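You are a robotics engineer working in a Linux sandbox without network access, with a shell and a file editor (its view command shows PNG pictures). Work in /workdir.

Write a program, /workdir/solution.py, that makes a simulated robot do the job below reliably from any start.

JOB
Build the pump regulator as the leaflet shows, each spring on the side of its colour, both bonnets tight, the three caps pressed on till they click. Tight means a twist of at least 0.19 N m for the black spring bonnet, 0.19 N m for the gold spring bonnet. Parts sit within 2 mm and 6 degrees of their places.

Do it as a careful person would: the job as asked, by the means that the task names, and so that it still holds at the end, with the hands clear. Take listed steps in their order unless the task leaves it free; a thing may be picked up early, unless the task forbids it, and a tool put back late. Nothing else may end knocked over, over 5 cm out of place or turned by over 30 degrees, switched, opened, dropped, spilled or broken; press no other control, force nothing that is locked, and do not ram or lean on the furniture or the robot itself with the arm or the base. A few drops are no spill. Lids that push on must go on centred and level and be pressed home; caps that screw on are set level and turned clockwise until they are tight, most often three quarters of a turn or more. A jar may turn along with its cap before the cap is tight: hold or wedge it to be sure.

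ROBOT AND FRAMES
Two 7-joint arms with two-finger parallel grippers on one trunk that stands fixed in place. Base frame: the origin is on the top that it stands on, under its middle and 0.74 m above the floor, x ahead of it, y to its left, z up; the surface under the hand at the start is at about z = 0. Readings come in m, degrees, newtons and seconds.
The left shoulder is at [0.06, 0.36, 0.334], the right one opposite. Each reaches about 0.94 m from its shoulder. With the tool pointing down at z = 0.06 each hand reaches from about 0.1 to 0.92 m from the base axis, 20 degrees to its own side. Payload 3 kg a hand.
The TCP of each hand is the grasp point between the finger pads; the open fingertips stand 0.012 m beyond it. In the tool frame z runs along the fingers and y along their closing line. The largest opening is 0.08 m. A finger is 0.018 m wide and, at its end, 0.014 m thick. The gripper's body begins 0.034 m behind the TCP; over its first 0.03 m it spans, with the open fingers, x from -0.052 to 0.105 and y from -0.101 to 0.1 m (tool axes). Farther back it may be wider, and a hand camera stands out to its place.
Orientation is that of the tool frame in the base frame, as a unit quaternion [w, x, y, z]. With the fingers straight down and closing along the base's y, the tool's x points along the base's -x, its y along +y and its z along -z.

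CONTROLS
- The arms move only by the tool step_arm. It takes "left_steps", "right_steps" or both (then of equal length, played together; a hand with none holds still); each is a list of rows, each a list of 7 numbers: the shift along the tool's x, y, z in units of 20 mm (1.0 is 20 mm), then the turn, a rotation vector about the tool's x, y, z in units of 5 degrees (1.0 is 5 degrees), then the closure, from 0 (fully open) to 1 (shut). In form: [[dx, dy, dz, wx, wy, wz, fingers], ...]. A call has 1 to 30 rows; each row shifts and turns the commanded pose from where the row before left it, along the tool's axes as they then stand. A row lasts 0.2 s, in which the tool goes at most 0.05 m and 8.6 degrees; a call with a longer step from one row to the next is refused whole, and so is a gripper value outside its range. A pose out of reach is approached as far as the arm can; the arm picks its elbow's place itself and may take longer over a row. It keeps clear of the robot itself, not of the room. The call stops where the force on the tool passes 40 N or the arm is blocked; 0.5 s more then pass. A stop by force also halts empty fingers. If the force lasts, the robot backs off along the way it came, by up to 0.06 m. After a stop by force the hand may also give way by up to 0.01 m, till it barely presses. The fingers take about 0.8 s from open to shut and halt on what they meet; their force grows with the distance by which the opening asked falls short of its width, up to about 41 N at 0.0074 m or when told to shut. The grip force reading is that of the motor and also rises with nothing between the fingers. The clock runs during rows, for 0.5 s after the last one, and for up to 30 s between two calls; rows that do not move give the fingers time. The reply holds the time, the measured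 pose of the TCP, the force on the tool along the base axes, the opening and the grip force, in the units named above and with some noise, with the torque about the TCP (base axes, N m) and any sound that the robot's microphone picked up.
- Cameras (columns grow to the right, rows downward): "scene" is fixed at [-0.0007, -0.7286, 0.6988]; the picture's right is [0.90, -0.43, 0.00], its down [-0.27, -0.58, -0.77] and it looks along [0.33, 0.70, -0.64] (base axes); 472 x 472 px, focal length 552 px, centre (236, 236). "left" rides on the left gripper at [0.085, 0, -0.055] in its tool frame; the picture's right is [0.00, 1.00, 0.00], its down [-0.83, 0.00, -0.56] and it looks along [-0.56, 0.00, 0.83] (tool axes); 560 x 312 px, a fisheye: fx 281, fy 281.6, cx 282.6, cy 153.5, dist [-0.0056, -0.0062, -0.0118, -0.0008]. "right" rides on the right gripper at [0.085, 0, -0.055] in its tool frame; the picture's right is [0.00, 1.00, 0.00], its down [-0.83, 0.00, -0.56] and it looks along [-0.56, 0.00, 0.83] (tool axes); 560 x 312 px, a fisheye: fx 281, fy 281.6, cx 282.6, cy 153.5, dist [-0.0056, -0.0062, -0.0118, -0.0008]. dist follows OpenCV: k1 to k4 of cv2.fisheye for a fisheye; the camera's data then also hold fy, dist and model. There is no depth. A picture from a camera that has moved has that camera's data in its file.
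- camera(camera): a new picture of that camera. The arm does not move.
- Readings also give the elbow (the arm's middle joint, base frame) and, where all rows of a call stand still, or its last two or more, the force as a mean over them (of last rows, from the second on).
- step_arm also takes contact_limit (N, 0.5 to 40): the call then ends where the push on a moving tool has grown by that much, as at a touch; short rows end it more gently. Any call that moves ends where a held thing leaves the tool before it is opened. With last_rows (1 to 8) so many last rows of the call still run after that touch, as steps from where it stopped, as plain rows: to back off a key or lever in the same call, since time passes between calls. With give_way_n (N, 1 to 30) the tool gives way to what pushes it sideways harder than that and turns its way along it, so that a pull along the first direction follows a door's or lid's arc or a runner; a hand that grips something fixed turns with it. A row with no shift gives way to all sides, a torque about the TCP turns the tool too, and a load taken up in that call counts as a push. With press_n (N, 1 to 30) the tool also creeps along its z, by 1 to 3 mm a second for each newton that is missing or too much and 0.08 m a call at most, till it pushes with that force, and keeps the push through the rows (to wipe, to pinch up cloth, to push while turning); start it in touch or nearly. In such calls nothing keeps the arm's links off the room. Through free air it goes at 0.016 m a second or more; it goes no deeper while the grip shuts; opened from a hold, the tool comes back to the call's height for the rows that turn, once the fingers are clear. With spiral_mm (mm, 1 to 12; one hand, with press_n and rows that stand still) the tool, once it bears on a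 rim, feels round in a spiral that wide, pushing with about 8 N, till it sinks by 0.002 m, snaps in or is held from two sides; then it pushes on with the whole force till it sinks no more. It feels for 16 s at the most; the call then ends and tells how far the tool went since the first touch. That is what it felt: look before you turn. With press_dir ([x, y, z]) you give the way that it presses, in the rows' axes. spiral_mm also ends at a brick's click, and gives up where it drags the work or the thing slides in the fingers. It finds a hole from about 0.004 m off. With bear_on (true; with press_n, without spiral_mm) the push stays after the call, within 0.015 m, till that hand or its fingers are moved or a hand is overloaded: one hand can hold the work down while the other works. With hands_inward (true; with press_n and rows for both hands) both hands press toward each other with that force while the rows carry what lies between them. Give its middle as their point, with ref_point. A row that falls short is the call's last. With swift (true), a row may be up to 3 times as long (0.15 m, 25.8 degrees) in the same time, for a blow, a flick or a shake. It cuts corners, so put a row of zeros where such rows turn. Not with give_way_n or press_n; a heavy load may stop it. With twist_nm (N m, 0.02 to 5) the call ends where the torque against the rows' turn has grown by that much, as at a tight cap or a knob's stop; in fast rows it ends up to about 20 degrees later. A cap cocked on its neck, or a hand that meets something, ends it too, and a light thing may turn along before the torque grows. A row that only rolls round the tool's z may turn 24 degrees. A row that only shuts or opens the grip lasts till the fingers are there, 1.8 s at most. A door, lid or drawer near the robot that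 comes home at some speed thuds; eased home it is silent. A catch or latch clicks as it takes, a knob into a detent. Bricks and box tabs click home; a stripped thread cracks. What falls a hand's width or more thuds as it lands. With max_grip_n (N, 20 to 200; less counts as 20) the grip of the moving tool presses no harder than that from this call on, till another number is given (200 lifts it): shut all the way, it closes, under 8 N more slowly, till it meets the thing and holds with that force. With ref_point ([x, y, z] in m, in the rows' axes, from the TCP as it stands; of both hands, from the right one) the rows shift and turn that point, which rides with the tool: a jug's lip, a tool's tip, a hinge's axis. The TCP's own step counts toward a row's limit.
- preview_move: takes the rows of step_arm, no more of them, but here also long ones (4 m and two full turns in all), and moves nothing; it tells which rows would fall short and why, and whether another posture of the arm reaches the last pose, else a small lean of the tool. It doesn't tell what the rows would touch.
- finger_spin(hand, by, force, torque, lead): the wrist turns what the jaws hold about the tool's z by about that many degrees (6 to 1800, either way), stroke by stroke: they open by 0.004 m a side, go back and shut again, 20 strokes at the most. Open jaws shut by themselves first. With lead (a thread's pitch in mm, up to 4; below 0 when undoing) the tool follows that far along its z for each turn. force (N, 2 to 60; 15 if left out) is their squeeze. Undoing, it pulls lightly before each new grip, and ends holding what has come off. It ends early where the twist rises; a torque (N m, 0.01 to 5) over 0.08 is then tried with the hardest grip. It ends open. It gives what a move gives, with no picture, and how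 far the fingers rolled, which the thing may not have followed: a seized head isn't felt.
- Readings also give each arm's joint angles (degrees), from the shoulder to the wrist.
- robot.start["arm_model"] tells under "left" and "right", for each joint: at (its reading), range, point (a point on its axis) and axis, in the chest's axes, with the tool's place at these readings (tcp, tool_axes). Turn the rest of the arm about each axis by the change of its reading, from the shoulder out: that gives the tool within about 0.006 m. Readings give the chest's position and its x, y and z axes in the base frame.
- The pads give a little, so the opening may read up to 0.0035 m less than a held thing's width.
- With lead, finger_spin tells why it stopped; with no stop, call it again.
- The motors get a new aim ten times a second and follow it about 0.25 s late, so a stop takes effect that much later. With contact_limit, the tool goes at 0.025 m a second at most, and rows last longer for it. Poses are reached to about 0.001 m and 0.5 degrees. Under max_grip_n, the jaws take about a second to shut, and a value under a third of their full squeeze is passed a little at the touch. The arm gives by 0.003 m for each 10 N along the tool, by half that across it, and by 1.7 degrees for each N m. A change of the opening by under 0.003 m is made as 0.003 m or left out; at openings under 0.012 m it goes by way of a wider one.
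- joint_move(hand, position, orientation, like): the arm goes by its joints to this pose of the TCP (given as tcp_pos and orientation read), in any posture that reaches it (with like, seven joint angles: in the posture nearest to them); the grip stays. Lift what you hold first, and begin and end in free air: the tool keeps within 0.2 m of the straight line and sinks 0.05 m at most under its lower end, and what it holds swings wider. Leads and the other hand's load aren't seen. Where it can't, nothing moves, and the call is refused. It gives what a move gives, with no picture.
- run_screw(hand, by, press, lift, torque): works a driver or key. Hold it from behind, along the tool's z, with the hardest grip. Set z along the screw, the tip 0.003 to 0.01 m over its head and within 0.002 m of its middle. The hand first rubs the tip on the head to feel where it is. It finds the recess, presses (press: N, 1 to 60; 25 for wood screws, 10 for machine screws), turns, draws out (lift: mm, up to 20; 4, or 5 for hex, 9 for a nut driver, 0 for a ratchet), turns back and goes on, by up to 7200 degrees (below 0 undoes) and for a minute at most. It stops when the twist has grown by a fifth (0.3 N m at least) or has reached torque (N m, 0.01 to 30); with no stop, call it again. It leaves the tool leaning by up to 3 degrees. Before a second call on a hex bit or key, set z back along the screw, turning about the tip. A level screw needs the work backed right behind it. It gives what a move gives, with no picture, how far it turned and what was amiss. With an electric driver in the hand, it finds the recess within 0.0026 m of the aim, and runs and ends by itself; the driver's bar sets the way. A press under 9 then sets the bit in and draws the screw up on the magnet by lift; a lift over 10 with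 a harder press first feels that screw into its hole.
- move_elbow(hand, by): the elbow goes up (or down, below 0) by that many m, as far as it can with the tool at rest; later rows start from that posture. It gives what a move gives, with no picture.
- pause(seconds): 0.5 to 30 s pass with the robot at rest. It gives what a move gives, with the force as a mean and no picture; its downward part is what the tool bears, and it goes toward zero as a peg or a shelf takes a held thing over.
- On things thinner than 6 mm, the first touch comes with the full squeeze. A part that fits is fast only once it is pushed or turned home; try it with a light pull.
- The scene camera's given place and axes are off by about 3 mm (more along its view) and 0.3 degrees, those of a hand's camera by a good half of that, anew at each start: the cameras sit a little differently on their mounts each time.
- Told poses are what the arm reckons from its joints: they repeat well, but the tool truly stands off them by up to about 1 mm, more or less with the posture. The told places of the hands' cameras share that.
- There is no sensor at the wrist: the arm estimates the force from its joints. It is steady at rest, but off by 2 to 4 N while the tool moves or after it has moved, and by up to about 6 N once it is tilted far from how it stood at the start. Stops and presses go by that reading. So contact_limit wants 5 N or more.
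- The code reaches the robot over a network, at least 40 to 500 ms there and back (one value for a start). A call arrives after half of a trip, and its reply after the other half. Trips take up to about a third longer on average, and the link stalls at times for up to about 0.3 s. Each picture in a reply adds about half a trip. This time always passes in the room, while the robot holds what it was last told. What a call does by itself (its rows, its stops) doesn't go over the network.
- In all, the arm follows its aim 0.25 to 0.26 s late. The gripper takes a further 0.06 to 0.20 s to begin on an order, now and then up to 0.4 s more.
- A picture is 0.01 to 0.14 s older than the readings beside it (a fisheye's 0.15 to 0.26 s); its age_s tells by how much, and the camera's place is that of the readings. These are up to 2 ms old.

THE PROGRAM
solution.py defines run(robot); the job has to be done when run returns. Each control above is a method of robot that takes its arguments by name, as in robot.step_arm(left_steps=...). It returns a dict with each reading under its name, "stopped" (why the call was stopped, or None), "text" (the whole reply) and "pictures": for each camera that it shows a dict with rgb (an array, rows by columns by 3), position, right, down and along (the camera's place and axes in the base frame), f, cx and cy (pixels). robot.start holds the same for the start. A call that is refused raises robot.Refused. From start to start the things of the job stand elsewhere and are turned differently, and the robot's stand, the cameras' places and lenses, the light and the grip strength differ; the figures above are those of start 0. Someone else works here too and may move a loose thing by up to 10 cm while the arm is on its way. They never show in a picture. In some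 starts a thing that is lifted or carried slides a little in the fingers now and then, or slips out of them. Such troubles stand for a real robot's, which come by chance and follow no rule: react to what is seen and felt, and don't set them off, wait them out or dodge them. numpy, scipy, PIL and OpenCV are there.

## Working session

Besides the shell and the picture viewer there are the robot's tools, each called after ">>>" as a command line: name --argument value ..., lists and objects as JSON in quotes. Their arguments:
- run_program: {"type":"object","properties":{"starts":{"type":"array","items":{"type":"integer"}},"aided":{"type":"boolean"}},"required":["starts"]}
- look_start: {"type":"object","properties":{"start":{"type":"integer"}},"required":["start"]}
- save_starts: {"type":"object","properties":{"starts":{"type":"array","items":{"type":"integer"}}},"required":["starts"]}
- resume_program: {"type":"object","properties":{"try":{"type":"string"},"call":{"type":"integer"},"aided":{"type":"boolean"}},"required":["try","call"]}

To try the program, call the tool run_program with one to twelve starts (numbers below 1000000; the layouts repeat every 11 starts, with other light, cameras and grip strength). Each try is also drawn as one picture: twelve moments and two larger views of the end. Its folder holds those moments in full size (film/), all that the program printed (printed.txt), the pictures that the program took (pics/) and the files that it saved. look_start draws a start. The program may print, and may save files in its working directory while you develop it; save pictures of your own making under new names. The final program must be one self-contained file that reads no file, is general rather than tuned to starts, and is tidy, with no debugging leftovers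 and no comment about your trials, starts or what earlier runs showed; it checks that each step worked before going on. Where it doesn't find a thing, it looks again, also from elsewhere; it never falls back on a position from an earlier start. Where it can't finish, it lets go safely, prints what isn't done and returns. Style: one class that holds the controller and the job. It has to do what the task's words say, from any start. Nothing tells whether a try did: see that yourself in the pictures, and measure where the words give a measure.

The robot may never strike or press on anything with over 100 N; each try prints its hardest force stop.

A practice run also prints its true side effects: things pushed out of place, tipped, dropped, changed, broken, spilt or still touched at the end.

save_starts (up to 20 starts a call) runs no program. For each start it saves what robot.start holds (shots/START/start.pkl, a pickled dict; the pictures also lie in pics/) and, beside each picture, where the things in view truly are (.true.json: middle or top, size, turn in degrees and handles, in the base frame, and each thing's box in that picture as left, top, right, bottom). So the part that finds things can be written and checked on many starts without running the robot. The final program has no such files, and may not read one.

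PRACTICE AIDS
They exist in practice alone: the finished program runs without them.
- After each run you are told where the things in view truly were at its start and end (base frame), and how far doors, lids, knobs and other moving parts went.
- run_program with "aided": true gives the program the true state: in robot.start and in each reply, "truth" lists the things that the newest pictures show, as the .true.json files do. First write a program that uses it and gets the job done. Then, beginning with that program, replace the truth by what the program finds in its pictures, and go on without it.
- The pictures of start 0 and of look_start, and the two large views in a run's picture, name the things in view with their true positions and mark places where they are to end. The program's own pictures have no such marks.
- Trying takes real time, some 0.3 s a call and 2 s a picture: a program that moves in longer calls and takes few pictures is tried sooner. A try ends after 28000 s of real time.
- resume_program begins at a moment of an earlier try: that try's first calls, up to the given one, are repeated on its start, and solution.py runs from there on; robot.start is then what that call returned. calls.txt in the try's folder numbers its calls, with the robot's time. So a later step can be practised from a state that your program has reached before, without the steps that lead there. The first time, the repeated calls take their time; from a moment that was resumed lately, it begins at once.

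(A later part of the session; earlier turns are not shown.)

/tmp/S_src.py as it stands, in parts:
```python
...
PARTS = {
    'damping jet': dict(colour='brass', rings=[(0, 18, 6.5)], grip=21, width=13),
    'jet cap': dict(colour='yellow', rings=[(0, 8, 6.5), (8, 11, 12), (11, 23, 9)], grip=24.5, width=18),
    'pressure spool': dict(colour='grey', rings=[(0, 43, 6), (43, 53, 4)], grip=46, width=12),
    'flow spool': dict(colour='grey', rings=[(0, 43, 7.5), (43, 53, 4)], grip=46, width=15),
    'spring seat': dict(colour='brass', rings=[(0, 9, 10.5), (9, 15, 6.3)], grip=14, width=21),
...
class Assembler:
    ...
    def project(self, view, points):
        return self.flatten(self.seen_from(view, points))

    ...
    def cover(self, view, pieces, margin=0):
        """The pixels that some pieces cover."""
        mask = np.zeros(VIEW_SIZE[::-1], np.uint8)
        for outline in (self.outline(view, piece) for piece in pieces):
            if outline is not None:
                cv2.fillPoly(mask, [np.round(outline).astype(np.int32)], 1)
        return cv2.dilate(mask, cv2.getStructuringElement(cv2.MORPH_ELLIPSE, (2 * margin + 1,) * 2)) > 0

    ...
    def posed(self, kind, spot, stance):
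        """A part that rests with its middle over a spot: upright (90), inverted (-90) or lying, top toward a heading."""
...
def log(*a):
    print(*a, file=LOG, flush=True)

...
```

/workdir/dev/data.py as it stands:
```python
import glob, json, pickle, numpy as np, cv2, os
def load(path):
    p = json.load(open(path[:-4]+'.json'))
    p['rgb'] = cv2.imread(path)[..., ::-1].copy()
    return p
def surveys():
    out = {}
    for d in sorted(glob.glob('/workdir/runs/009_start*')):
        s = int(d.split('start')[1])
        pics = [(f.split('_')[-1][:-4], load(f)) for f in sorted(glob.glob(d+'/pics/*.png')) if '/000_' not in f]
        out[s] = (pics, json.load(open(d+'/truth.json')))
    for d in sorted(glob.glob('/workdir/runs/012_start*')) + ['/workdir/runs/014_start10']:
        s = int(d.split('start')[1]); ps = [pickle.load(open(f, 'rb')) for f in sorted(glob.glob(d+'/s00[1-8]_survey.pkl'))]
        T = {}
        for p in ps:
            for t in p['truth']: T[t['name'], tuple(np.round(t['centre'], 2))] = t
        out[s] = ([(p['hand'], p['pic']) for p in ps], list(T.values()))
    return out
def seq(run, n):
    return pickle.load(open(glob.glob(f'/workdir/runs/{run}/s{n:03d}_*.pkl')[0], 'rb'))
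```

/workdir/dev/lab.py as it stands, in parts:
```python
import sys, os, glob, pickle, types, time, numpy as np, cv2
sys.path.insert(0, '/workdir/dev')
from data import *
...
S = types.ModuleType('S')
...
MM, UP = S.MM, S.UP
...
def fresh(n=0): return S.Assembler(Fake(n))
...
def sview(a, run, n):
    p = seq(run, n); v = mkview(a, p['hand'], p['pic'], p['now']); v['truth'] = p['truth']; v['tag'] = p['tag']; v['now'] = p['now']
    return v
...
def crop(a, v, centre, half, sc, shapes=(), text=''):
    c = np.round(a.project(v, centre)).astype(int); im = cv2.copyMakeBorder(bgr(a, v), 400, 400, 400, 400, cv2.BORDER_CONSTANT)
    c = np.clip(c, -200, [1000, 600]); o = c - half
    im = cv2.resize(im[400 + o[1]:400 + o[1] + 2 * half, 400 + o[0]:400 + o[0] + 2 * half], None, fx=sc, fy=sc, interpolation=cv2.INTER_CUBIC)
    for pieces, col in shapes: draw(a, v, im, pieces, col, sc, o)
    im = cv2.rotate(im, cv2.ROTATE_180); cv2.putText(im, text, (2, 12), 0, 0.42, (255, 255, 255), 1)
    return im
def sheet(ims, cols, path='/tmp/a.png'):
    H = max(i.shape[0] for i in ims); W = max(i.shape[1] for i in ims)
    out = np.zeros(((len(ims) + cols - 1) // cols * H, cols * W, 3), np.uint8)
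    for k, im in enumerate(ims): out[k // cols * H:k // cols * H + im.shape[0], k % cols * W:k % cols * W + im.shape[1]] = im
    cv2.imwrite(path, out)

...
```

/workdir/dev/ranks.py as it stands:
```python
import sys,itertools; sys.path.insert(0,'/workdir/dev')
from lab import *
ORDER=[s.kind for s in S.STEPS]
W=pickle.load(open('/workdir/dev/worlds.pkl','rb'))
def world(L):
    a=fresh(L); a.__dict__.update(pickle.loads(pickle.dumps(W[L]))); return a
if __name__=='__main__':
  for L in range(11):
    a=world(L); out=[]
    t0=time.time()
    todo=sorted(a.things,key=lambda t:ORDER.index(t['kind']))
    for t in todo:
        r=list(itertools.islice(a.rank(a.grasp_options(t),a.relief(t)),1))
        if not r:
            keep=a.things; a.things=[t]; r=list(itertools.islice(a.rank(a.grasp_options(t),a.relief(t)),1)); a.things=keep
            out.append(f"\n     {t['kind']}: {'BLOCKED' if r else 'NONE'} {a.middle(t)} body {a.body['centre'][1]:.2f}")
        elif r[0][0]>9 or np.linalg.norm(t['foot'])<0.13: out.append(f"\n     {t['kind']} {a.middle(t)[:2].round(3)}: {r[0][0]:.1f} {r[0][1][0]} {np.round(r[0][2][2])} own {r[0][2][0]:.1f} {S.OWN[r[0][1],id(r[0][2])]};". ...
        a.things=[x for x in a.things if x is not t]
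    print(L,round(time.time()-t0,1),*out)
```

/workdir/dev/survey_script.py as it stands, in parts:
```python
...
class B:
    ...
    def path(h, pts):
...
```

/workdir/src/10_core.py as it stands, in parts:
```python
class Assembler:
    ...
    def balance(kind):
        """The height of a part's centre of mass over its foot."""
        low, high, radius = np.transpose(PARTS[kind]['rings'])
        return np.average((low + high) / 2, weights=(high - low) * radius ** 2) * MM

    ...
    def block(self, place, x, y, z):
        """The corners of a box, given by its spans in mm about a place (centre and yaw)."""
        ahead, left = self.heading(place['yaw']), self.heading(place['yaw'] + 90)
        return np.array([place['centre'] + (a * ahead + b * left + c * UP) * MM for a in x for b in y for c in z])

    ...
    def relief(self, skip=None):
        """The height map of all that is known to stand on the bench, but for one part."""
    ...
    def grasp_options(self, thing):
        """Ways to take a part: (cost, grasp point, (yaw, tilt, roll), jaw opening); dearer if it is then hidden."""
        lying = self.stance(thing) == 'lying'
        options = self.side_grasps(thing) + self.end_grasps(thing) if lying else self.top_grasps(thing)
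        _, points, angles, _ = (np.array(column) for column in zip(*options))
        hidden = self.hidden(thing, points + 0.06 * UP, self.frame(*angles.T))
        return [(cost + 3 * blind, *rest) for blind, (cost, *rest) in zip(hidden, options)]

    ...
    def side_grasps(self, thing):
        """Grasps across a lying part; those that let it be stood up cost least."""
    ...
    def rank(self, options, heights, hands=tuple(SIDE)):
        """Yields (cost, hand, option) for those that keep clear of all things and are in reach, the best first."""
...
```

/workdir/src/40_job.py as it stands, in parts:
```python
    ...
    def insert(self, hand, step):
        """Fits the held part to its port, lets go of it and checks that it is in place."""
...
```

```bash
cd /workdir; python3 dev/sum.py 030 | cut -c1-330
```

```text
## 030_start52 L8 end 1173.0 cal [0.76, 0.73] press ['16', '23', '23'] spin [1396, 1432] pecks {}
   low {'sits spool': 0.48, 'shows spool': 0.35, 'sits guide': 0.35, 'sits bonnet': 0.46}
    spring seat -1 : set-0.0, something has been moved, LR
    gold spring bonnet -1 : set-1.6, something has been moved, LR, set0.8, FORCE spin 75
## 030_start53 L9 end 1175.8 cal [0.74, 0.77] press [] spin [] pecks {}
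   low {'confirm': 0.38}
    jet cap 0 : something has been moved, LR, lies a little otherwise, set-1.1, lies a little otherwise, the grasp missed, LR, set0.2, set-0.2, lies a little otherwise, set-0.1, lies a little otherwise, set-0.4, lies a little otherwise, set-0.9, lies a little otherwise, set0.1, lies a little otherwise, set-0.2, lies a little oth
## 030_start54 L10 end 1106.3 cal [0.76, 0.75] press ['23'] spin [1422, 111] pecks {}
   low {'shows spool': 0.43, 'sits guide': 0.4, 'sits bonnet': 0.44}
    spring seat 1 : something has been moved, LR
    green regulator spring -1 : LOST, has slipped out, LR, set-0.0
    black spring bonnet 1 : set-0.2, lies a little otherwise, set1.4
    gold spring bonnet -1 : set0.7, FORCE spin 53, FORCE spin 60, FORCE spin 48, FORCE spin 48, FORCE spin 57, FORCE spin 50
## 030_start55 L0 end 1465.8 cal [0.65, 0.66] press ['23'] spin [] pecks {'flow spool -1': 24}
   low {'confirm': 0.26}
    damping jet 0 : lies a little otherwise, set7.7
    jet cap 0 : something has been moved, LR
    flow spool -1 : did not go in, set-2.3, lies a little otherwise, did not go in, set-2.1, lies a little otherwise, is not as it seemed, LR, is not as it seemed, LR, set-2.7, did not go in, set-5.3, lies a little otherwise, is not as it seemed, LR, the grasp missed, LR, set0.1, LOST, has slipped out, LR, set0.7, did not go in,
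## 030_start56 L1 end 1524.1 cal [0.76, 0.76] press ['16', '23', '23'] spin [1396, 1396] pecks {}
   low {'shows spool': 0.42, 'sits guide': 0.42, 'shows guide': 0.48}
    spring seat -1 : something has been moved, LR, set-0.2
    gold spring bonnet -1 : set-0.5, set1.2
## 030_start57 L2 end 1265.0 cal [0.73, 0.73] press ['16', '23', '23'] spin [1393, 1391] pecks {}
   low {'shows spool': 0.42, 'sits guide': 0.38, 'shows guide': 0.48}
    black spring bonnet 1 : lies a little otherwise, set-2.5
    gold spring bonnet -1 : TRAVEL miss 0.2641 stopped in row 2 (left hand): the force on the tool passed, FORCE travel 61, TRAVEL miss 0.369 stopped in row 2 (left hand): the force on the tool passed , FORCE travel 46, TRAVEL miss 0.2897 stopped in row 2 (left hand): the force on the tool passed, FORCE travel 50, the hand did n
    red tamper cap 1 : LOST, has slipped out, LR, set0.7
## 030_start58 L3 end 548.8 cal [0.75, 0.69] press [] spin [] pecks {}
   low {'shows spool': 0.39}
    spring seat 1 : something has been moved, LR
## 030_start60 L5 end 1513.5 cal [0.76, 0.76] press ['16', '30', '16'] spin [1394, 1397] pecks {}
   low {'confirm': 0.46, 'shows spool': 0.42, 'sits guide': 0.39}
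    pressure spool 1 : LOST, has slipped out, LR, is in its place already
    green regulator spring -1 : LOST, has slipped out, LR
    gold spring bonnet -1 : set-0.6, LOST, has slipped out, LR, LOST, has slipped out, LR, set-0.5
```

```bash
cd /workdir && cat > dev/st.sh <<'EOF'
#!/bin/bash
# one step's log: dev/st.sh run from to [lines] [width] [exclude]
sed -e 's/np.float64//g; s/np.float32//g' /workdir/runs/$1/log.txt | awk -v a="===== $2" -v b="===== $3" '$0 ~ a {f=1} $0 ~ b {f=0} f' | grep -v -E "${6:-blob|holes|^chosen|arrived 0.028|^swing}" | head -${4:-70} | cut -c1-${5:-175}
EOF
chmod +x dev/st.sh; dev/st.sh 030_start53 "jet cap" "pressure" 95 170 'holes|^chosen|arrived 0.028|^swing|^travel|elbow'
```

```text
===== jet cap 0 254.5
  try 3.4 right [0.4217 0.0295 0.0245] [350   0   0] 0.04 ((0.016), (0.0), 43, 20)
  [pic 31 view_from_above t=259.3]
      review jet cap 0.14 fit -0.99 seen 1.0 [-4.5  6.   0. ]
UPSET something has been moved
look round [0.4217 0.0295 0.0115]
  try 3.4 right [0.3917 0.0295 0.14  ] [0 0 0] 0.08 ((0.016), (0.0), 39, 33)
  [pic 32 look_round t=263.6]
  try 3.4 right [0.4367 0.0035 0.14  ] [120   0   0] 0.08 ((0.016), (0.0), 41, 34)
  [pic 33 look_round t=269.6]
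  try 3.6 right [0.4617 0.0988 0.14  ] [240   0   0] 0.08 ((0.016), (0.0), 18, 41)
  [pic 34 look_round t=275.5]
   blob yellow [ 0.4517 -0.0585  0.    ] 0.9 [('jet cap', 'lying', 2753, (0.91), (0.97), 0.58), ('jet cap', 'inverted', 2697, (0.9), (0.97), 0.61), ('jet cap', 'upright',
   flip 0.59 0.61
         truth pressure spool upright [ 0.1729 -0.2274  0.0325] err [-0.1 -0.4 -0.5] tilt 0 age 0
         truth red regulator spring upright [ 0.1585 -0.0616  0.018 ] err [-0.5  0.4  0. ] tilt 0 age 0
         truth red tamper cap upright [0.1612 0.1775 0.009 ] err [0.2 0.5 0. ] tilt 0 age 0
         truth green regulator spring upright [0.2528 0.0255 0.018 ] err [0.8 0.5 0. ] tilt 0 age 0
         truth green tamper cap upright [ 0.1122 -0.0807  0.009 ] err [-0.8  0.3  0. ] tilt 0 age 0
         truth gold spring bonnet lying [0.4255 0.2343 0.0194] err [1.5 1.3 0.4] tilt 89 age 0
         truth spring seat upright [ 0.2774 -0.2613  0.0075] err [ 0.4 -0.3 -0.5] tilt 0 age 0
         truth spring seat upright [0.1137 0.1995 0.0075] err [-0.3  0.5 -0.5] tilt 0 age 0
         truth black spring bonnet lying [ 0.4536 -0.3428  0.0174] err [1.6 0.2 0.4] tilt 89 age 0
         truth spring guide upright [0.31   0.0577 0.0105] err [ 1.  -0.3 -0.5] tilt 0 age 0
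         truth spring guide upright [ 0.129  -0.1514  0.0105] err [-1.  -0.4 -0.5] tilt 0 age 0
         truth flow spool upright [0.3797 0.071  0.0265] err [ 0.7 -0.  -0.5] tilt 0 age 0
         truth jet cap upright [ 0.4513 -0.0578  0.0115] err [ 0.3  0.2 -0.5] tilt 51 age 0
  try 5.9 right [ 0.4553 -0.0578  0.0245] [0 0 0] 0.04 ((0.016), (0.0), 36, 17)
  [pic 35 view_from_above t=294.6]
   confirm jet cap fit 0.91 seen 0.98 edges 0.6 [ 2.4 -1.1  0. ]
         truth jet cap upright [ 0.4537 -0.059   0.0115] err [ 2.7 -1.  -0.5] tilt 51 age 0
   flip 0.6 0.69
UPSET the part lies a little otherwise
  try 8.5 left [ 0.4565 -0.0583  0.0284] [190 -42   0] 0.04 ((0.016), (0.7), 48, 15)
  [pic 36 view_from_above t=314.7]
   confirm jet cap fit 0.97 seen 0.99 edges 0.74 [-1.7  0.1  0. ]
         truth jet cap inverted [ 0.4509 -0.0589  0.0115] err [-0.1 -0.9 -0.5] tilt 51 age 0
   flip 0.74 0.72
  [pic 37 pick t=319.8]
   confirm jet cap fit 0.97 seen 0.99 edges 0.73 [ 0.  -0.1  0. ]
         truth jet cap inverted [ 0.4509 -0.059   0.0115] err [-0.1 -1.  -0.5] tilt 51 age 0
   flip 0.73 0.69
   arrived 0.0 [0.1 0.4 0.4]
   shut [ 0.4556 -0.0597  0.0324] F [ 1.6 -3.5  7.7] T [0.01, -0.29, 0.2] w 0.0139 32.3 None t 323.2
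  try 8.0 left [0.5433 0.2905 0.0161] [210.  26.   0.] 0.0299 ((0.016), (0.0), 49, 49)
   arrived 0.01 [0.4 1.2 0.6]
   arrived -0.006 [ 0.3 -0.6  4.9]
   set down -1.1 [0.5436 0.2899 0.015 ] F [1.2 1.7 1.2] T [-0.16, 0.13, 0.13] w 0.0139 31.8 stopped in row 11 (left hand): the force on the tool changed by as much as was
  try 16.3 left [0.5207 0.2767 0.0169] [ 30. -32.   0.] 0.048 ((0.016), (0.0), 51, 54)
  [pic 38 view_from_above t=357.9]
   confirm jet cap fit 0.82 seen 0.97 edges 0.45 [-7.7 -3.4  0. ]
         truth jet cap lying [0.5176 0.2759 0.0115] err [-0.4  2.9  0.5] tilt 105 age 0
UPSET the part lies a little otherwise
  try 18.0 left [0.5121 0.2752 0.0213] [ 24. -32.  -8.] 0.036000000000000004 ((0.016), (0.0), 48, 52)
  [pic 39 view_from_above t=361.6]
   confirm jet cap fit 0.86 seen 0.97 edges 0.41 [-0.2  0.2  0. ]
         truth jet cap lying [0.5174 0.2761 0.0115] err [-0.6  3.1  0.5] tilt 105 age 0
  [pic 40 pick t=365.8]
   confirm jet cap fit 0.86 seen 0.97 edges 0.38 [-0.3 -0.1  0. ]
         truth jet cap lying [0.5172 0.276  0.0115] err [-0.8  3.   0.5] tilt 105 age 0
   arrived 0.0 [-0.1  0.4  0.3]
   shut [0.5119 0.2753 0.0228] F [-1.3  1.2  4.9] T [-0.3, 0.06, 0.11] w 0.0 24.6 None t 369.2
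UPSET the grasp missed
look round [0.5172 0.276  0.0115]
  try 3.5 left [0.4872 0.276  0.14  ] [0 0 0] 0.08 ((0.016), (0.0), 24, 28)
  [pic 41 look_round t=376.9]
  try 5.2 right [0.5224 0.2465 0.14  ] [100   0   0] 0.08 ((0.016), (0.5), 47, 61)
  [pic 42 look_round t=395.4]
  try 3.9 left [0.5322 0.302  0.14  ] [240   0   0] 0.08 ((0.016), (0.5), 32, 30)
  [pic 43 look_round t=414.7]
   blob yellow [0.5332 0.27   0.    ] 0.91 [('jet cap', 'lying', 2594, (0.99), (0.98), 0.81), ('jet cap', 'upright', 2361, (0.89), (0.97), 0.59), ('jet cap', 'inverted', 
         truth pressure spool upright [ 0.1729 -0.2274  0.0325] err [-0.1 -0.4 -0.5] tilt 0 age 0
         truth red regulator spring upright [ 0.1585 -0.0616  0.018 ] err [-0.5  0.4  0. ] tilt 0 age 0
         truth red tamper cap upright [0.1612 0.1775 0.009 ] err [0.2 0.5 0. ] tilt 0 age 0
         truth green regulator spring upright [0.2528 0.0255 0.018 ] err [0.8 0.5 0. ] tilt 0 age 0
         truth green tamper cap upright [ 0.1122 -0.0807  0.009 ] err [-0.8  0.3  0. ] tilt 0 age 0
         truth gold spring bonnet lying [0.4255 0.2343 0.0194] err [1.5 1.3 0.4] tilt 89 age 0
         truth spring seat upright [ 0.2774 -0.2613  0.0075] err [ 0.4 -0.3 -0.5] tilt 0 age 0
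         truth spring seat upright [0.1137 0.1995 0.0075] err [-0.3  0.5 -0.5] tilt 0 age 0
         truth black spring bonnet lying [ 0.4536 -0.3428  0.0174] err [1.6 0.2 0.4] tilt 89 age 0
         truth spring guide upright [0.31   0.0577 0.0105] err [ 1.  -0.3 -0.5] tilt 0 age 0
         truth spring guide upright [ 0.129  -0.1514  0.0105] err [-1.  -0.4 -0.5] tilt 0 age 0
         truth flow spool upright [0.3797 0.071  0.0265] err [ 0.7 -0.  -0.5] tilt 0 age 0
         truth jet cap lying [0.533  0.2702 0.0115] err [1.  0.2 0.5] tilt 105 age 0
  try 15.0 left [0.5347 0.2652 0.014 ] [-71.   0.   0.] 0.048 ((0.016), (0.3), 34, 14)
  [pic 44 view_from_above t=419.7]
   confirm jet cap fit 0.99 seen 0.99 edges 0.87 [-0.2 -0.8  0. ]
         truth jet cap lying [0.5327 0.2694 0.0115] err [ 0.7 -0.6  0.5] tilt 105 age 0
  [pic 45 pick t=424.0]
   confirm jet cap fit 1.0 seen 1.0 edges 0.87 [0.1 0.  0. ]
         truth jet cap lying [0.5328 0.2694 0.0115] err [ 0.8 -0.6  0.5] tilt 105 age 0
   arrived 0.0 [-0.2  0.7  0.2]
   shut [0.5345 0.265  0.0136] F [2.9 0.4 0.1] T [-0.16, 0.3, 0.24] w 0.0227 32.3 None t 427.4
  try 5.3 left [0.5229 0.2764 0.0152] [240.  14.   0.] 0.0387 ((0.016), (0.0), 36, 24)
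   arrived 0.01 [-0.4  0.1 -0.2]
```

```bash
cd /workdir && dev/st.sh 030_start53 "jet cap" "pressure" 400 150 'holes|^chosen|arrived|^swing|^travel|elbow|\[pic|truth [^j]|confirm|flip' | sed -n 38,75p; python3 - <<'EOF'
import sys; sys.path.insert(0,'/workdir/dev')
from lab import *
a=fresh(9)
for kind in S.PARTS:
    rings=np.array(S.PARTS[kind]['rings'])*MM
    r=np.radians(np.arange(-90,90.1,0.5))[:,None,None]
    h=(rings[:,2:]*np.cos(r)-(rings[:,:2]-a.balance(kind))*np.sin(r)).max((1,2))
    idx=[k for k in range(1,len(h)-1) if h[k]<h[k-1] and h[k]<=h[k+1]]
    out=[]
    for k in idx:
        l=k
        while l>0 and h[l-1]>=h[l]: l-=1
        u=k
        while u<len(h)-1 and h[u+1]>=h[u]: u+=1
        out.append((float(np.degrees(r.ravel()[k]).round(1)),round(h[k]*1000,2),round((h[l]-h[k])*1000,2),round((h[u]-h[k])*1000,2)))
    print(kind,round(a.balance(kind)*1000,1),str(out).replace('np.float64',''))
EOF
```

```text
  try 5.3 left [0.5229 0.2764 0.0152] [240.  14.   0.] 0.0387 ((0.016), (0.0), 36, 24)
   set down 0.2 [0.5229 0.2767 0.0154] F [0.9 1.1 1.8] T [-0.28, -0.02, 0.03] w 0.0227 32.3 stopped in row 9 (left hand): the force on the tool change
  try 13.9 left [0.5223 0.2756 0.0154] [ 60. -10.   0.] 0.048 ((0.016), (0.0), 34, 20)
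         truth jet cap lying [0.5245 0.2788 0.0115] err [0.5 0.8 0.5] tilt 105 age 0
         truth jet cap lying [0.5246 0.2791 0.0115] err [0.6 1.1 0.5] tilt 105 age 0
   shut [0.5223 0.2748 0.016 ] F [0.3 0.7 1.4] T [-0.23, 0.32, -0.08] w 0.0225 32.0 None t 474.0
  try 5.3 left [0.5232 0.2769 0.0175] [ 60. -24.   0.] 0.0385 ((0.016), (0.0), 40, 34)
   set down -0.2 [0.5236 0.2774 0.0173] F [ 1.9  0.3 -0.5] T [-0.27, 0.36, 0.01] w 0.0225 32.0 stopped in row 10 (left hand): the force on the tool ch
  try 13.9 left [0.5227 0.2759 0.0154] [ 60. -10.   0.] 0.048 ((0.016), (0.0), 34, 20)
         truth jet cap lying [0.5237 0.2772 0.0115] err [0.7 0.2 0.5] tilt 105 age 0
UPSET the part lies a little otherwise
  try 13.9 left [0.521  0.2726 0.0154] [ 60. -10.   0.] 0.048 ((0.016), (0.0), 34, 20)
         truth jet cap lying [0.5238 0.2773 0.0115] err [0.8 0.3 0.5] tilt 105 age 0
         truth jet cap lying [0.5241 0.2775 0.0115] err [1.1 0.5 0.5] tilt 105 age 0
   shut [0.521  0.2729 0.0153] F [ 0.4 -0.9  1. ] T [-0.04, 0.21, -0.1] w 0.0227 31.9 None t 520.4
  try 5.3 left [0.5228 0.2762 0.017 ] [ 60. -24.   0.] 0.0387 ((0.016), (0.0), 40, 34)
   set down -0.1 [0.5234 0.276  0.0169] F [-0.5  1.1  0. ] T [-0.14, -0.05, -0.09] w 0.0227 32.0 stopped in row 9 (left hand): the force on the tool c
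  try 13.9 left [0.5229 0.2752 0.0154] [ 60. -10.   0.] 0.048 ((0.016), (0.0), 34, 20)
         truth jet cap lying [0.5241 0.2768 0.0115] err [1.1 0.8 0.5] tilt 105 age 0
UPSET the part lies a little otherwise
  try 13.9 left [0.5214 0.2722 0.0154] [ 60. -10.   0.] 0.048 ((0.016), (0.0), 34, 20)
         truth jet cap lying [0.5243 0.2767 0.0115] err [1.3 0.7 0.5] tilt 105 age 0
         truth jet cap lying [0.5245 0.2771 0.0115] err [1.5 1.1 0.5] tilt 105 age 0
   shut [0.5218 0.272  0.0156] F [ 1.4  1.5 -0.5] T [-0.36, 0.2, -0.04] w 0.0227 31.7 None t 565.5
  try 5.3 left [0.5227 0.2761 0.0173] [ 60. -24.   0.] 0.0387 ((0.016), (0.0), 40, 34)
   set down -0.4 [0.5238 0.2755 0.0169] F [2.  1.9 0.5] T [-0.24, 0.34, 0.05] w 0.0227 32.6 stopped in row 9 (left hand): the force on the tool change
  try 13.9 left [0.5234 0.2748 0.0154] [ 60. -10.   0.] 0.048 ((0.016), (0.0), 34, 20)
         truth jet cap lying [0.5244 0.2762 0.0115] err [0.4 0.2 0.5] tilt 105 age 0
UPSET the part lies a little otherwise
  try 13.9 left [0.5217 0.2716 0.0154] [ 60. -10.   0.] 0.048 ((0.016), (0.0), 34, 20)
         truth jet cap lying [0.5246 0.276  0.0115] err [0.6 0.  0.5] tilt 105 age 0
         truth jet cap lying [0.5247 0.2764 0.0115] err [0.7 0.4 0.5] tilt 105 age 0
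   shut [0.5218 0.2716 0.0163] F [1.  1.4 0.5] T [-0.16, 0.16, -0.19] w 0.0227 32.2 None t 609.4
  try 5.3 left [0.5229 0.2763 0.018 ] [ 60. -24.   0.] 0.0387 ((0.016), (0.0), 40, 34)
   set down -0.9 [0.5234 0.2769 0.0171] F [0.5 1.2 1.2] T [-0.15, 0.12, -0.01] w 0.0227 32.5 stopped in row 10 (left hand): the force on the tool chan
  try 13.9 left [0.5228 0.276  0.0154] [ 60. -10.   0.] 0.048 ((0.016), (0.0), 34, 20)
         truth jet cap lying [0.524  0.2776 0.0115] err [1.  0.6 0.5] tilt 105 age 0
UPSET the part lies a little otherwise
damping jet 9.0 [(0.0, (6.5), (4.6), (4.6))]
jet cap 12.6 [(-14.0, (11.25), (2.49), (1.61)), (34.5, (12.5), (0.35), (1.69))]
pressure spool 24.0 [(0.0, (6.0), (23.29), (18.72))]
flow spool 23.1 [(0.0, (7.5), (22.62), (16.83))]
spring seat 6.0 [(-35.0, (10.35), (0.67), (0.58)), (0.0, (10.5), (0.43), (1.57))]
red regulator spring 18.0 [(0.0, (10.0), (10.59), (10.59))]
green regulator spring 18.0 [(0.0, (10.0), (10.59), (10.59))]
spring guide 13.1 [(0.0, (10.5), (2.64), (0.06)), (19.0, (10.28), (0.27), (4.25))]
black spring bonnet 38.3 [(1.0, (17.34), (28.78), (24.33))]
gold spring bonnet 38.5 [(1.0, (19.35), (26.87), (23.35))]
red tamper cap 9.0 [(0.0, (10.5), (3.33), (3.33))]
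green tamper cap 9.0 [(0.0, (12.5), (2.9), (2.9))]
```

```bash
cd /workdir && cat > /tmp/t1.py <<'EOF'
import sys,itertools; sys.path.insert(0,'/workdir/dev')
from ranks import *
a=world(9); a.things=[]
for kind in S.PARTS:
    t=a.posed(kind,np.array([0.42,0.3,0]),60.0)
    o=sorted(a.side_grasps(t),key=lambda o:o[0])
    print(kind,np.degrees(np.arcsin(t['axis'][2])).round(),[(round(x[0],1),round(x[2][1]),x[2][2],round((x[1]-t['foot'])@t['axis']*1000),round(x[1][2]*1000)) for x in o[:5]].__repr__().replace('np.float64',''))
    r=list(itertools.islice(a.rank(a.grasp_options(t),a.relief(t)),3))
    print('     ',[(round(c,1),round(x[0],1),np.round(x[2]).tolist()) for c,h,x in r].__repr__().replace('np.float64',''))
EOF
python3 /tmp/t1.py
```

```text
damping jet 0.0 [((0.1), 39, 0, 17, 17), ((0.3), 45, 0, 17, 17), ((0.7), 50, 0, 17, 17), ((0.8), 39, 0, 17, 17), ((1.0), 45, 0, 17, 17)]
      [((5.6), (1.7), [-120.0, 33.0, 0.0]), ((5.7), (1.9), [60.0, -50.0, 0.0]), ((6.3), (2.4), [-120.0, 33.0, 0.0])]
jet cap -14.0 [((1.5), 45, 0, 15, 17), ((1.9), 50, 0, 15, 17), ((2.2), 50, 0, 24, 17), ((2.2), 45, 0, 15, 17), ((2.5), 39, 0, 15, 17)]
      [((8.3), (4.4), [-120.0, 33.0, 0.0]), ((8.4), (4.6), [60.0, -50.0, 0.0]), ((8.7), (4.8), [-120.0, 27.0, 0.0])]
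pressure spool 0.0 [((0.1), 39, 0, 36, 17), ((0.3), 45, 0, 36, 17), ((0.3), -45, 0, 36, 17), ((0.5), 33, 0, 36, 17), ((0.7), 50, 0, 36, 17)]
      [((4.2), (0.3), [60.0, -45.0, 0.0]), ((4.4), (0.5), [-120.0, 33.0, 0.0]), ((4.5), (0.7), [60.0, -50.0, 0.0])]
flow spool 0.0 [((0.1), 39, 0, 36, 17), ((0.3), 45, 0, 36, 17), ((0.3), -45, 0, 36, 17), ((0.5), 33, 0, 36, 17), ((0.7), 50, 0, 36, 17)]
      [((4.2), (0.3), [60.0, -45.0, 0.0]), ((4.4), (0.5), [-120.0, 33.0, 0.0]), ((4.5), (0.7), [60.0, -50.0, 0.0])]
spring seat 0.0 [((0.1), 39, 0, 17, 17), ((0.3), 45, 0, 17, 17), ((0.7), 50, 0, 17, 17), ((0.8), 39, 0, 17, 17), ((1.0), 45, 0, 17, 17)]
      [((5.6), (1.7), [-120.0, 33.0, 0.0]), ((5.7), (1.9), [60.0, -50.0, 0.0]), ((6.3), (2.4), [-120.0, 33.0, 0.0])]
red regulator spring 0.0 [((0.1), 39, 0, 24, 17), ((0.3), 45, 0, 24, 17), ((0.5), 33, 0, 24, 17), ((0.7), 50, 0, 24, 17), ((0.8), 39, 0, 24, 17)]
      [((4.4), (0.5), [-120.0, 33.0, 0.0]), ((5.1), (1.2), [-120.0, 33.0, 0.0]), ((5.4), (1.5), [60.0, -45.0, 0.0])]
green regulator spring 0.0 [((0.1), 39, 0, 24, 17), ((0.3), 45, 0, 24, 17), ((0.5), 33, 0, 24, 17), ((0.7), 50, 0, 24, 17), ((0.8), 39, 0, 24, 17)]
      [((4.4), (0.5), [-120.0, 33.0, 0.0]), ((5.1), (1.2), [-120.0, 33.0, 0.0]), ((5.4), (1.5), [60.0, -45.0, 0.0])]
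spring guide 19.0 [((0.1), 39, 0, 19, 17), ((0.1), -39, 0, 19, 17), ((0.3), 45, 0, 19, 17), ((0.3), -45, 0, 19, 17), ((0.5), 33, 0, 19, 17)]
      [((4.0), (0.1), [60.0, -39.0, 0.0]), ((4.2), (0.3), [60.0, -45.0, 0.0]), ((4.4), (0.5), [-120.0, 33.0, 0.0])]
black spring bonnet 1.0 [((0.1), 39, 0, 57, 18), ((0.1), -39, 0, 57, 18), ((0.3), 45, 0, 57, 18), ((0.3), -45, 0, 57, 18), ((0.5), 33, 0, 57, 18)]
      [((3.9), (0.1), [60.0, -39.0, 0.0]), ((4.2), (0.3), [60.0, -45.0, 0.0]), ((4.4), (0.5), [-120.0, 33.0, 0.0])]
gold spring bonnet 1.0 [((0.1), 39, 0, 57, 20), ((0.1), -39, 0, 57, 20), ((0.3), 45, 0, 57, 20), ((0.3), -45, 0, 57, 20), ((0.5), 33, 0, 57, 20)]
      [((3.9), (0.1), [60.0, -39.0, 0.0]), ((4.2), (0.3), [60.0, -45.0, 0.0]), ((4.4), (0.5), [-120.0, 33.0, 0.0])]
red tamper cap 0.0 [((0.1), 39, 0, 17, 17), ((0.3), 45, 0, 17, 17), ((0.7), 50, 0, 17, 17), ((0.8), 39, 0, 17, 17), ((1.0), 45, 0, 17, 17)]
      [((5.6), (1.7), [-120.0, 33.0, 0.0]), ((5.7), (1.9), [60.0, -50.0, 0.0]), ((6.3), (2.4), [-120.0, 33.0, 0.0])]
green tamper cap 0.0 [((0.1), 39, 0, 17, 17), ((0.3), 45, 0, 17, 17), ((0.7), 50, 0, 17, 17), ((0.8), 39, 0, 17, 17), ((1.0), 45, 0, 17, 17)]
      [((5.6), (1.7), [-120.0, 33.0, 0.0]), ((5.7), (1.9), [60.0, -50.0, 0.0]), ((6.3), (2.4), [-120.0, 33.0, 0.0])]
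```

```bash
cd /workdir && grep -E 'calibrated|block|leaflet|carrier' runs/030_start55/log.txt | sed -e 's/np.float64//g; s/np.float32//g' | cut -c1-200 | head -12;  dev/st.sh 030_start55 "damping" "jet cap" 32 170 'holes|^chosen|arrived 0.0|^swing|^travel|elbow|\[pic'; dev/st.sh 030_start55 "pressure" "spring seat" 50 170 'holes|^chosen|arrived|^swing|^travel|elbow|\[pic|went since'
```

```text
block blue ((0.511896346324061), {'centre': array([ 0.32 , -0.068,  0.   ]), 'yaw': 0.0})
calibrated right {'centre': array([ 0.3197, -0.0707,  0.    ]), 'yaw': (180.08731617521428)} [ 0.0011 -0.0015 -0.0015] [-0.2036 -0.0746 -0.0615] 0.6523711085319519
calibrated left {'centre': array([ 0.3205, -0.0702,  0.    ]), 'yaw': (179.99296513909985)} [-0.0026  0.001  -0.0017] [-0.1553 -0.0588 -0.0025] 0.6567631959915161
block grey ((0.6987838960635434), {'centre': array([ 0.484, -0.13 ,  0.   ]), 'yaw': -2.0})
leaflet 0.3476366698741913
block grey ((0.7159996805450667), {'centre': array([0.232, 0.168, 0.   ]), 'yaw': -92.0})
carrier 0.5991982817649841
block grey ((0.6944523208463341), {'centre': array([ 0.336, -0.3  ,  0.   ]), 'yaw': -116.0})
carrier 0.47225597500801086
===== damping jet 0 145.9
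  try 17.2 left [ 0.0854 -0.0105  0.024 ] [350 -41   0] 0.029 ((0.004), (0.0), 31, 45)
   confirm damping jet fit 0.94 seen 0.93 edges 0.83 [ 3.2 -0.6  0. ]
         truth damping jet upright [ 0.0886 -0.0111  0.009 ] err [ 1.6 -1.1  0. ] tilt 0 age 0
UPSET the part lies a little otherwise
  try 16.5 left [ 0.0916 -0.0116  0.0236] [350 -50   0] 0.021 ((0.007), (0.0), 35, 56)
   confirm damping jet fit 0.96 seen 0.94 edges 0.84 [0. 0. 0.]
         truth damping jet upright [ 0.0887 -0.011   0.009 ] err [ 1.7 -1.   0. ] tilt 0 age 0
   confirm damping jet fit 0.98 seen 0.95 edges 0.83 [0.3 0.1 0. ]
         truth damping jet upright [ 0.0889 -0.011   0.009 ] err [ 1.9 -1.   0. ] tilt 0 age 0
   shut [ 0.0915 -0.0106  0.0235] F [-1.5 -0.8 -2.1] T [0.2, 0.07, -0.02] w 0.0119 23.9 None t 188.9
  try 5.0 left [ 0.175  -0.0725  0.0235] [270. -50.   0.] 0.0276 ((0.016), (0.0), 56, 80)
   arrived -0.006 [ 0.4  0.1 13.7]
   set down 7.7 [ 0.1754 -0.0724  0.0312] F [ 4.2  1.1 -1.9] T [0.19, 0.36, 0.17] w 0.0116 23.8 stopped in row 4 (left hand): the force on the tool changed by as much as 
  try 4.3 left [ 0.1755 -0.07    0.021 ] [10  0  0] 0.029 ((0.016), (0.8), 26, 11)
   confirm damping jet fit 0.95 seen 0.94 edges 0.82 [0.6 2.5 0. ]
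         truth damping jet upright [ 0.1761 -0.0675  0.009 ] err [1.1 0.5 0. ] tilt 0 age 0
   confirm damping jet fit 0.95 seen 0.95 edges 0.75 [ 0.4 -0.1  0. ]
         truth damping jet upright [ 0.1765 -0.0676  0.009 ] err [1.5 0.4 0. ] tilt 0 age 0
   shut [ 0.1761 -0.068   0.0214] F [-0.4  0.6 -0.4] T [-0.22, -0.13, 0.0] w 0.0119 23.9 None t 215.9
  try 6.4 left [ 0.3201 -0.0702  0.0924] [0. 0. 0.] 0.0239 ((0.016), (0.0), 37, 26)
   sits damping jet 0.88 [ 0.  -0.1  0.5] w 0.0119 0.0119
         truth damping jet upright [ 0.3206 -0.0701  0.105 ] err [ 1.6 -0.1  0. ] tilt 0 age 0
   peck (0, 0) sunk 2.8 of 4.5 [ 0.32   -0.0704  0.0866] F [ 0.4  0.  -0.7] T [0.05, -0.12, -0.01] w 0.0119 24.1 stopped in row 6 (left hand): the force on the tool chang
   spiral sunk 10.1 [ 0.3191 -0.0698  0.0793] F [-2.1 -1.5  3.1] T [0.01, -0.14, -0.05] w 0.0119 24.0 None t 244.0
    ['the left tool went since the first touch: [-0.001, 0.0007, 0.0]']
   jet [(0.6257803121248499)]
===== pressure spool 1 332.8
  try 3.9 left [ 0.3584 -0.2516  0.052 ] [0 0 0] 0.028 ((0.016), (0.5), 54, 40)
   confirm pressure spool fit 9 seen 9 edges 0.61 [-0.3  0.7  0. ]
         truth pressure spool upright [ 0.3581 -0.2509  0.0325] err [ 0.1  0.1 -0.5] tilt 0 age 0
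   confirm pressure spool fit 9 seen 9 edges 0.64 [0.4 0.  0. ]
         truth pressure spool upright [ 0.3585 -0.2508  0.0325] err [ 0.5  0.2 -0.5] tilt 0 age 0
   shut [ 0.3585 -0.2507  0.0526] F [-0.4 -0.7 -0.4] T [0.1, -0.14, -0.05] w 0.0109 24.0 None t 359.1
  try 3.4 left [ 0.3205 -0.1182  0.1276] [0. 0. 0.] 0.0229 ((0.016), (0.0), 45, 34)
   sits pressure spool 0.64 [ 0.  -0.1  0.8] w 0.0109 0.0109
         truth pressure spool upright [ 0.3205 -0.1186  0.1327] err [ 0.5  0.4 -0.3] tilt 0 age 0
   peck (0, 0) sunk 31.9 of 27.0 [ 0.3205 -0.1178  0.0927] F [-0.5 -1.2 -0.4] T [0.15, -0.1, 0.02] w 0.0109 24.1 None t 371.9
   shows pressure spool 0.51 [(1.0)]
===== flow spool -1 375.5
  try 3.9 right [0.1235 0.1914 0.046 ] [90  0  0] 0.031 ((0.016), (0.5), 48, 25)
   confirm flow spool fit 0.98 seen 0.98 edges 0.7 [ 0.2 -0.9  0. ]
         truth flow spool upright [0.1237 0.1905 0.0265] err [-0.3 -0.5 -0.5] tilt 0 age 0
   confirm flow spool fit 0.98 seen 0.97 edges 0.68 [-0.2  0.6  0. ]
         truth flow spool upright [0.1235 0.1911 0.0265] err [-0.5  0.1 -0.5] tilt 0 age 0
   shut [0.1242 0.1908 0.0454] F [ 1.9  0.2 -0.1] T [0.01, 0.14, 0.09] w 0.0139 23.8 None t 406.6
  try 3.5 right [ 0.3194 -0.0227  0.1264] [0. 0. 0.] 0.0259 ((0.016), (0.0), 22, 25)
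   sits flow spool 0.55 [ 0.  -0.3  0.9] w 0.0139 0.0139
         truth flow spool upright [ 0.3194 -0.0216  0.1324] err [ 0.4 -0.6 -0.6] tilt 1 age 0
   peck (0, 0) sunk 1.2 of 27.0 [ 0.3194 -0.0225  0.1222] F [-0.1  0.2  0.3] T [-0.1, -0.07, 0.1] w 0.0139 23.9 stopped in row 4 (right hand): the force on the tool chang
   spiral sunk 3.1 [ 0.3172 -0.0221  0.1203] F [ 3.4 -2.3  3.6] T [0.26, 0.16, 0.02] w 0.0139 24.1 None t 435.2
   peck (2, 0) sunk 3.3 of 27.0 [ 0.3179 -0.0227  0.1201] F [ 1.5 -0.8  0.2] T [0.0, 0.21, 0.16] w 0.0139 24.5 stopped in row 5 (right hand): the force on the tool change
   spiral sunk 4.0 [ 0.3167 -0.022   0.1194] F [ 2.7 -3.3 -2.4] T [0.22, 0.24, 0.14] w 0.0139 23.9 None t 456.1
   peck (-2, 0) sunk 3.4 of 27.0 [ 0.3212 -0.0226  0.12  ] F [-0.5 -1.4 -1. ] T [-0.06, -0.06, 0.14] w 0.0139 23.8 stopped in row 7 (right hand): the force on the tool ch
   spiral sunk 4.0 [ 0.3221 -0.0228  0.1194] F [-1.1 -2.5  2.3] T [0.15, 0.01, -0.05] w 0.0143 24.6 None t 477.7
UPSET the part did not go in
  try 5.1 right [0.3498 0.1049 0.0454] [30.  0.  0.] 0.0303 ((0.016), (0.0), 46, 24)
   set down -2.3 [0.35   0.1054 0.0431] F [-0.8  0.   0.3] T [-0.05, -0.05, 0.08] w 0.0143 24.0 stopped in row 10 (right hand): the force on the tool changed by as much a
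  try 3.4 right [0.3501 0.1057 0.046 ] [30  0  0] 0.031 ((0.016), (0.0), 46, 24)
   confirm flow spool fit 0.96 seen 0.98 edges 0.72 [-4.5 -3.2  0. ]
         truth flow spool upright [0.3456 0.1025 0.0265] err [-0.4 -0.5 -0.5] tilt 0 age 0
UPSET the part lies a little otherwise
  try 3.4 right [0.3456 0.1025 0.046 ] [30  0  0] 0.031 ((0.016), (0.0), 45, 24)
   confirm flow spool fit 0.98 seen 0.98 edges 0.71 [0.2 0.  0. ]
         truth flow spool upright [0.3458 0.1025 0.0265] err [-0.2 -0.5 -0.5] tilt 0 age 0
   confirm flow spool fit 0.98 seen 0.97 edges 0.68 [ 0.3 -0.1  0. ]
         truth flow spool upright [0.346  0.1024 0.0265] err [ 0.  -0.6 -0.5] tilt 0 age 0
   shut [0.3452 0.1024 0.0454] F [-1.   0.  -0.2] T [-0.07, -0.13, 0.17] w 0.0139 24.0 None t 508.3
  try 3.5 right [ 0.3189 -0.0227  0.1264] [0. 0. 0.] 0.0259 ((0.016), (0.0), 22, 25)
   sits flow spool 0.61 [ 0.  -0.3  0.3] w 0.0139 0.0139
         truth flow spool upright [ 0.3204 -0.0228  0.1322] err [0.4 0.2 0.2] tilt 1 age 0
   peck (0, 0) sunk 1.6 of 27.0 [ 0.3195 -0.0226  0.1218] F [ 1.4 -0.8 -2.5] T [0.2, 0.16, 0.18] w 0.0139 23.8 stopped in row 6 (right hand): the force on the tool change
   spiral sunk 3.6 [ 0.3262 -0.0199  0.1198] F [ 0.5 -6.3  4.8] T [-0.06, 0.34, 0.1] w 0.0143 23.5 None t 536.9
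   peck (2, 0) sunk 2.6 of 27.0 [ 0.3167 -0.0226  0.1208] F [-2.2 -0.8  0.5] T [0.13, -0.17, 0.12] w 0.0143 23.5 stopped in row 5 (right hand): the force on the tool chan
   spiral sunk 3.1 [ 0.3188 -0.0226  0.1203] F [0.8 1.1 2.3] T [-0.01, 0.05, 0.06] w 0.0139 23.9 None t 558.0
   peck (-2, 0) sunk 3.4 of 27.0 [ 0.3212 -0.0221  0.12  ] F [ 0.6 -0.2 -0.7] T [-0.04, 0.06, 0.16] w 0.0139 24.0 stopped in row 7 (right hand): the force on the tool cha
   spiral sunk 3.3 [ 0.3213 -0.0203  0.1201] F [-0.8  0.5  2.9] T [0.01, 0.01, 0.06] w 0.0143 23.7 None t 579.1
```

```bash
cd /workdir && cat > /tmp/t2.py <<'EOF'
import sys; sys.path.insert(0,'/workdir/dev')
from lab import *
run='030_start55'
a=fresh(55); vs=[sview(a,run,n) for n in range(1,17)]
body=dict(centre=np.array([0.32,-0.07,0]),yaw=0.0)
for v in vs:
    print(v['hand'],[[int(v['shares'][c][a.cover(v,[a.block(body,(-28,28),span,(30,60))])].sum()/255) for c in('red','green')] for span in((20,75),(-75,-20))])
ims=[crop(a,v,np.array([0.32,-0.07,0.04]),110,1.6,text=str(k+1)) for k,v in enumerate(vs) if abs(a.project(v,np.array([0.32,-0.07,0.04]))-[400,200]).max()<400][:12]
sheet(ims,4)
EOF
python3 /tmp/t2.py
```

```text
left [[0, 0], [0, 0]]
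left [[0, 0], [0, 0]]
left [[0, 0], [0, 0]]
left [[29, 0], [0, 0]]
left [[0, 0], [0, 0]]
left [[0, 22], [0, 0]]
left [[0, 83], [0, 0]]
left [[0, 0], [0, 0]]
right [[0, 0], [0, 0]]
right [[0, 0], [0, 0]]
right [[0, 0], [0, 0]]
right [[10, 0], [0, 0]]
right [[0, 0], [0, 0]]
right [[0, 0], [0, 0]]
right [[0, 0], [0, 0]]
right [[0, 0], [0, 0]]
```

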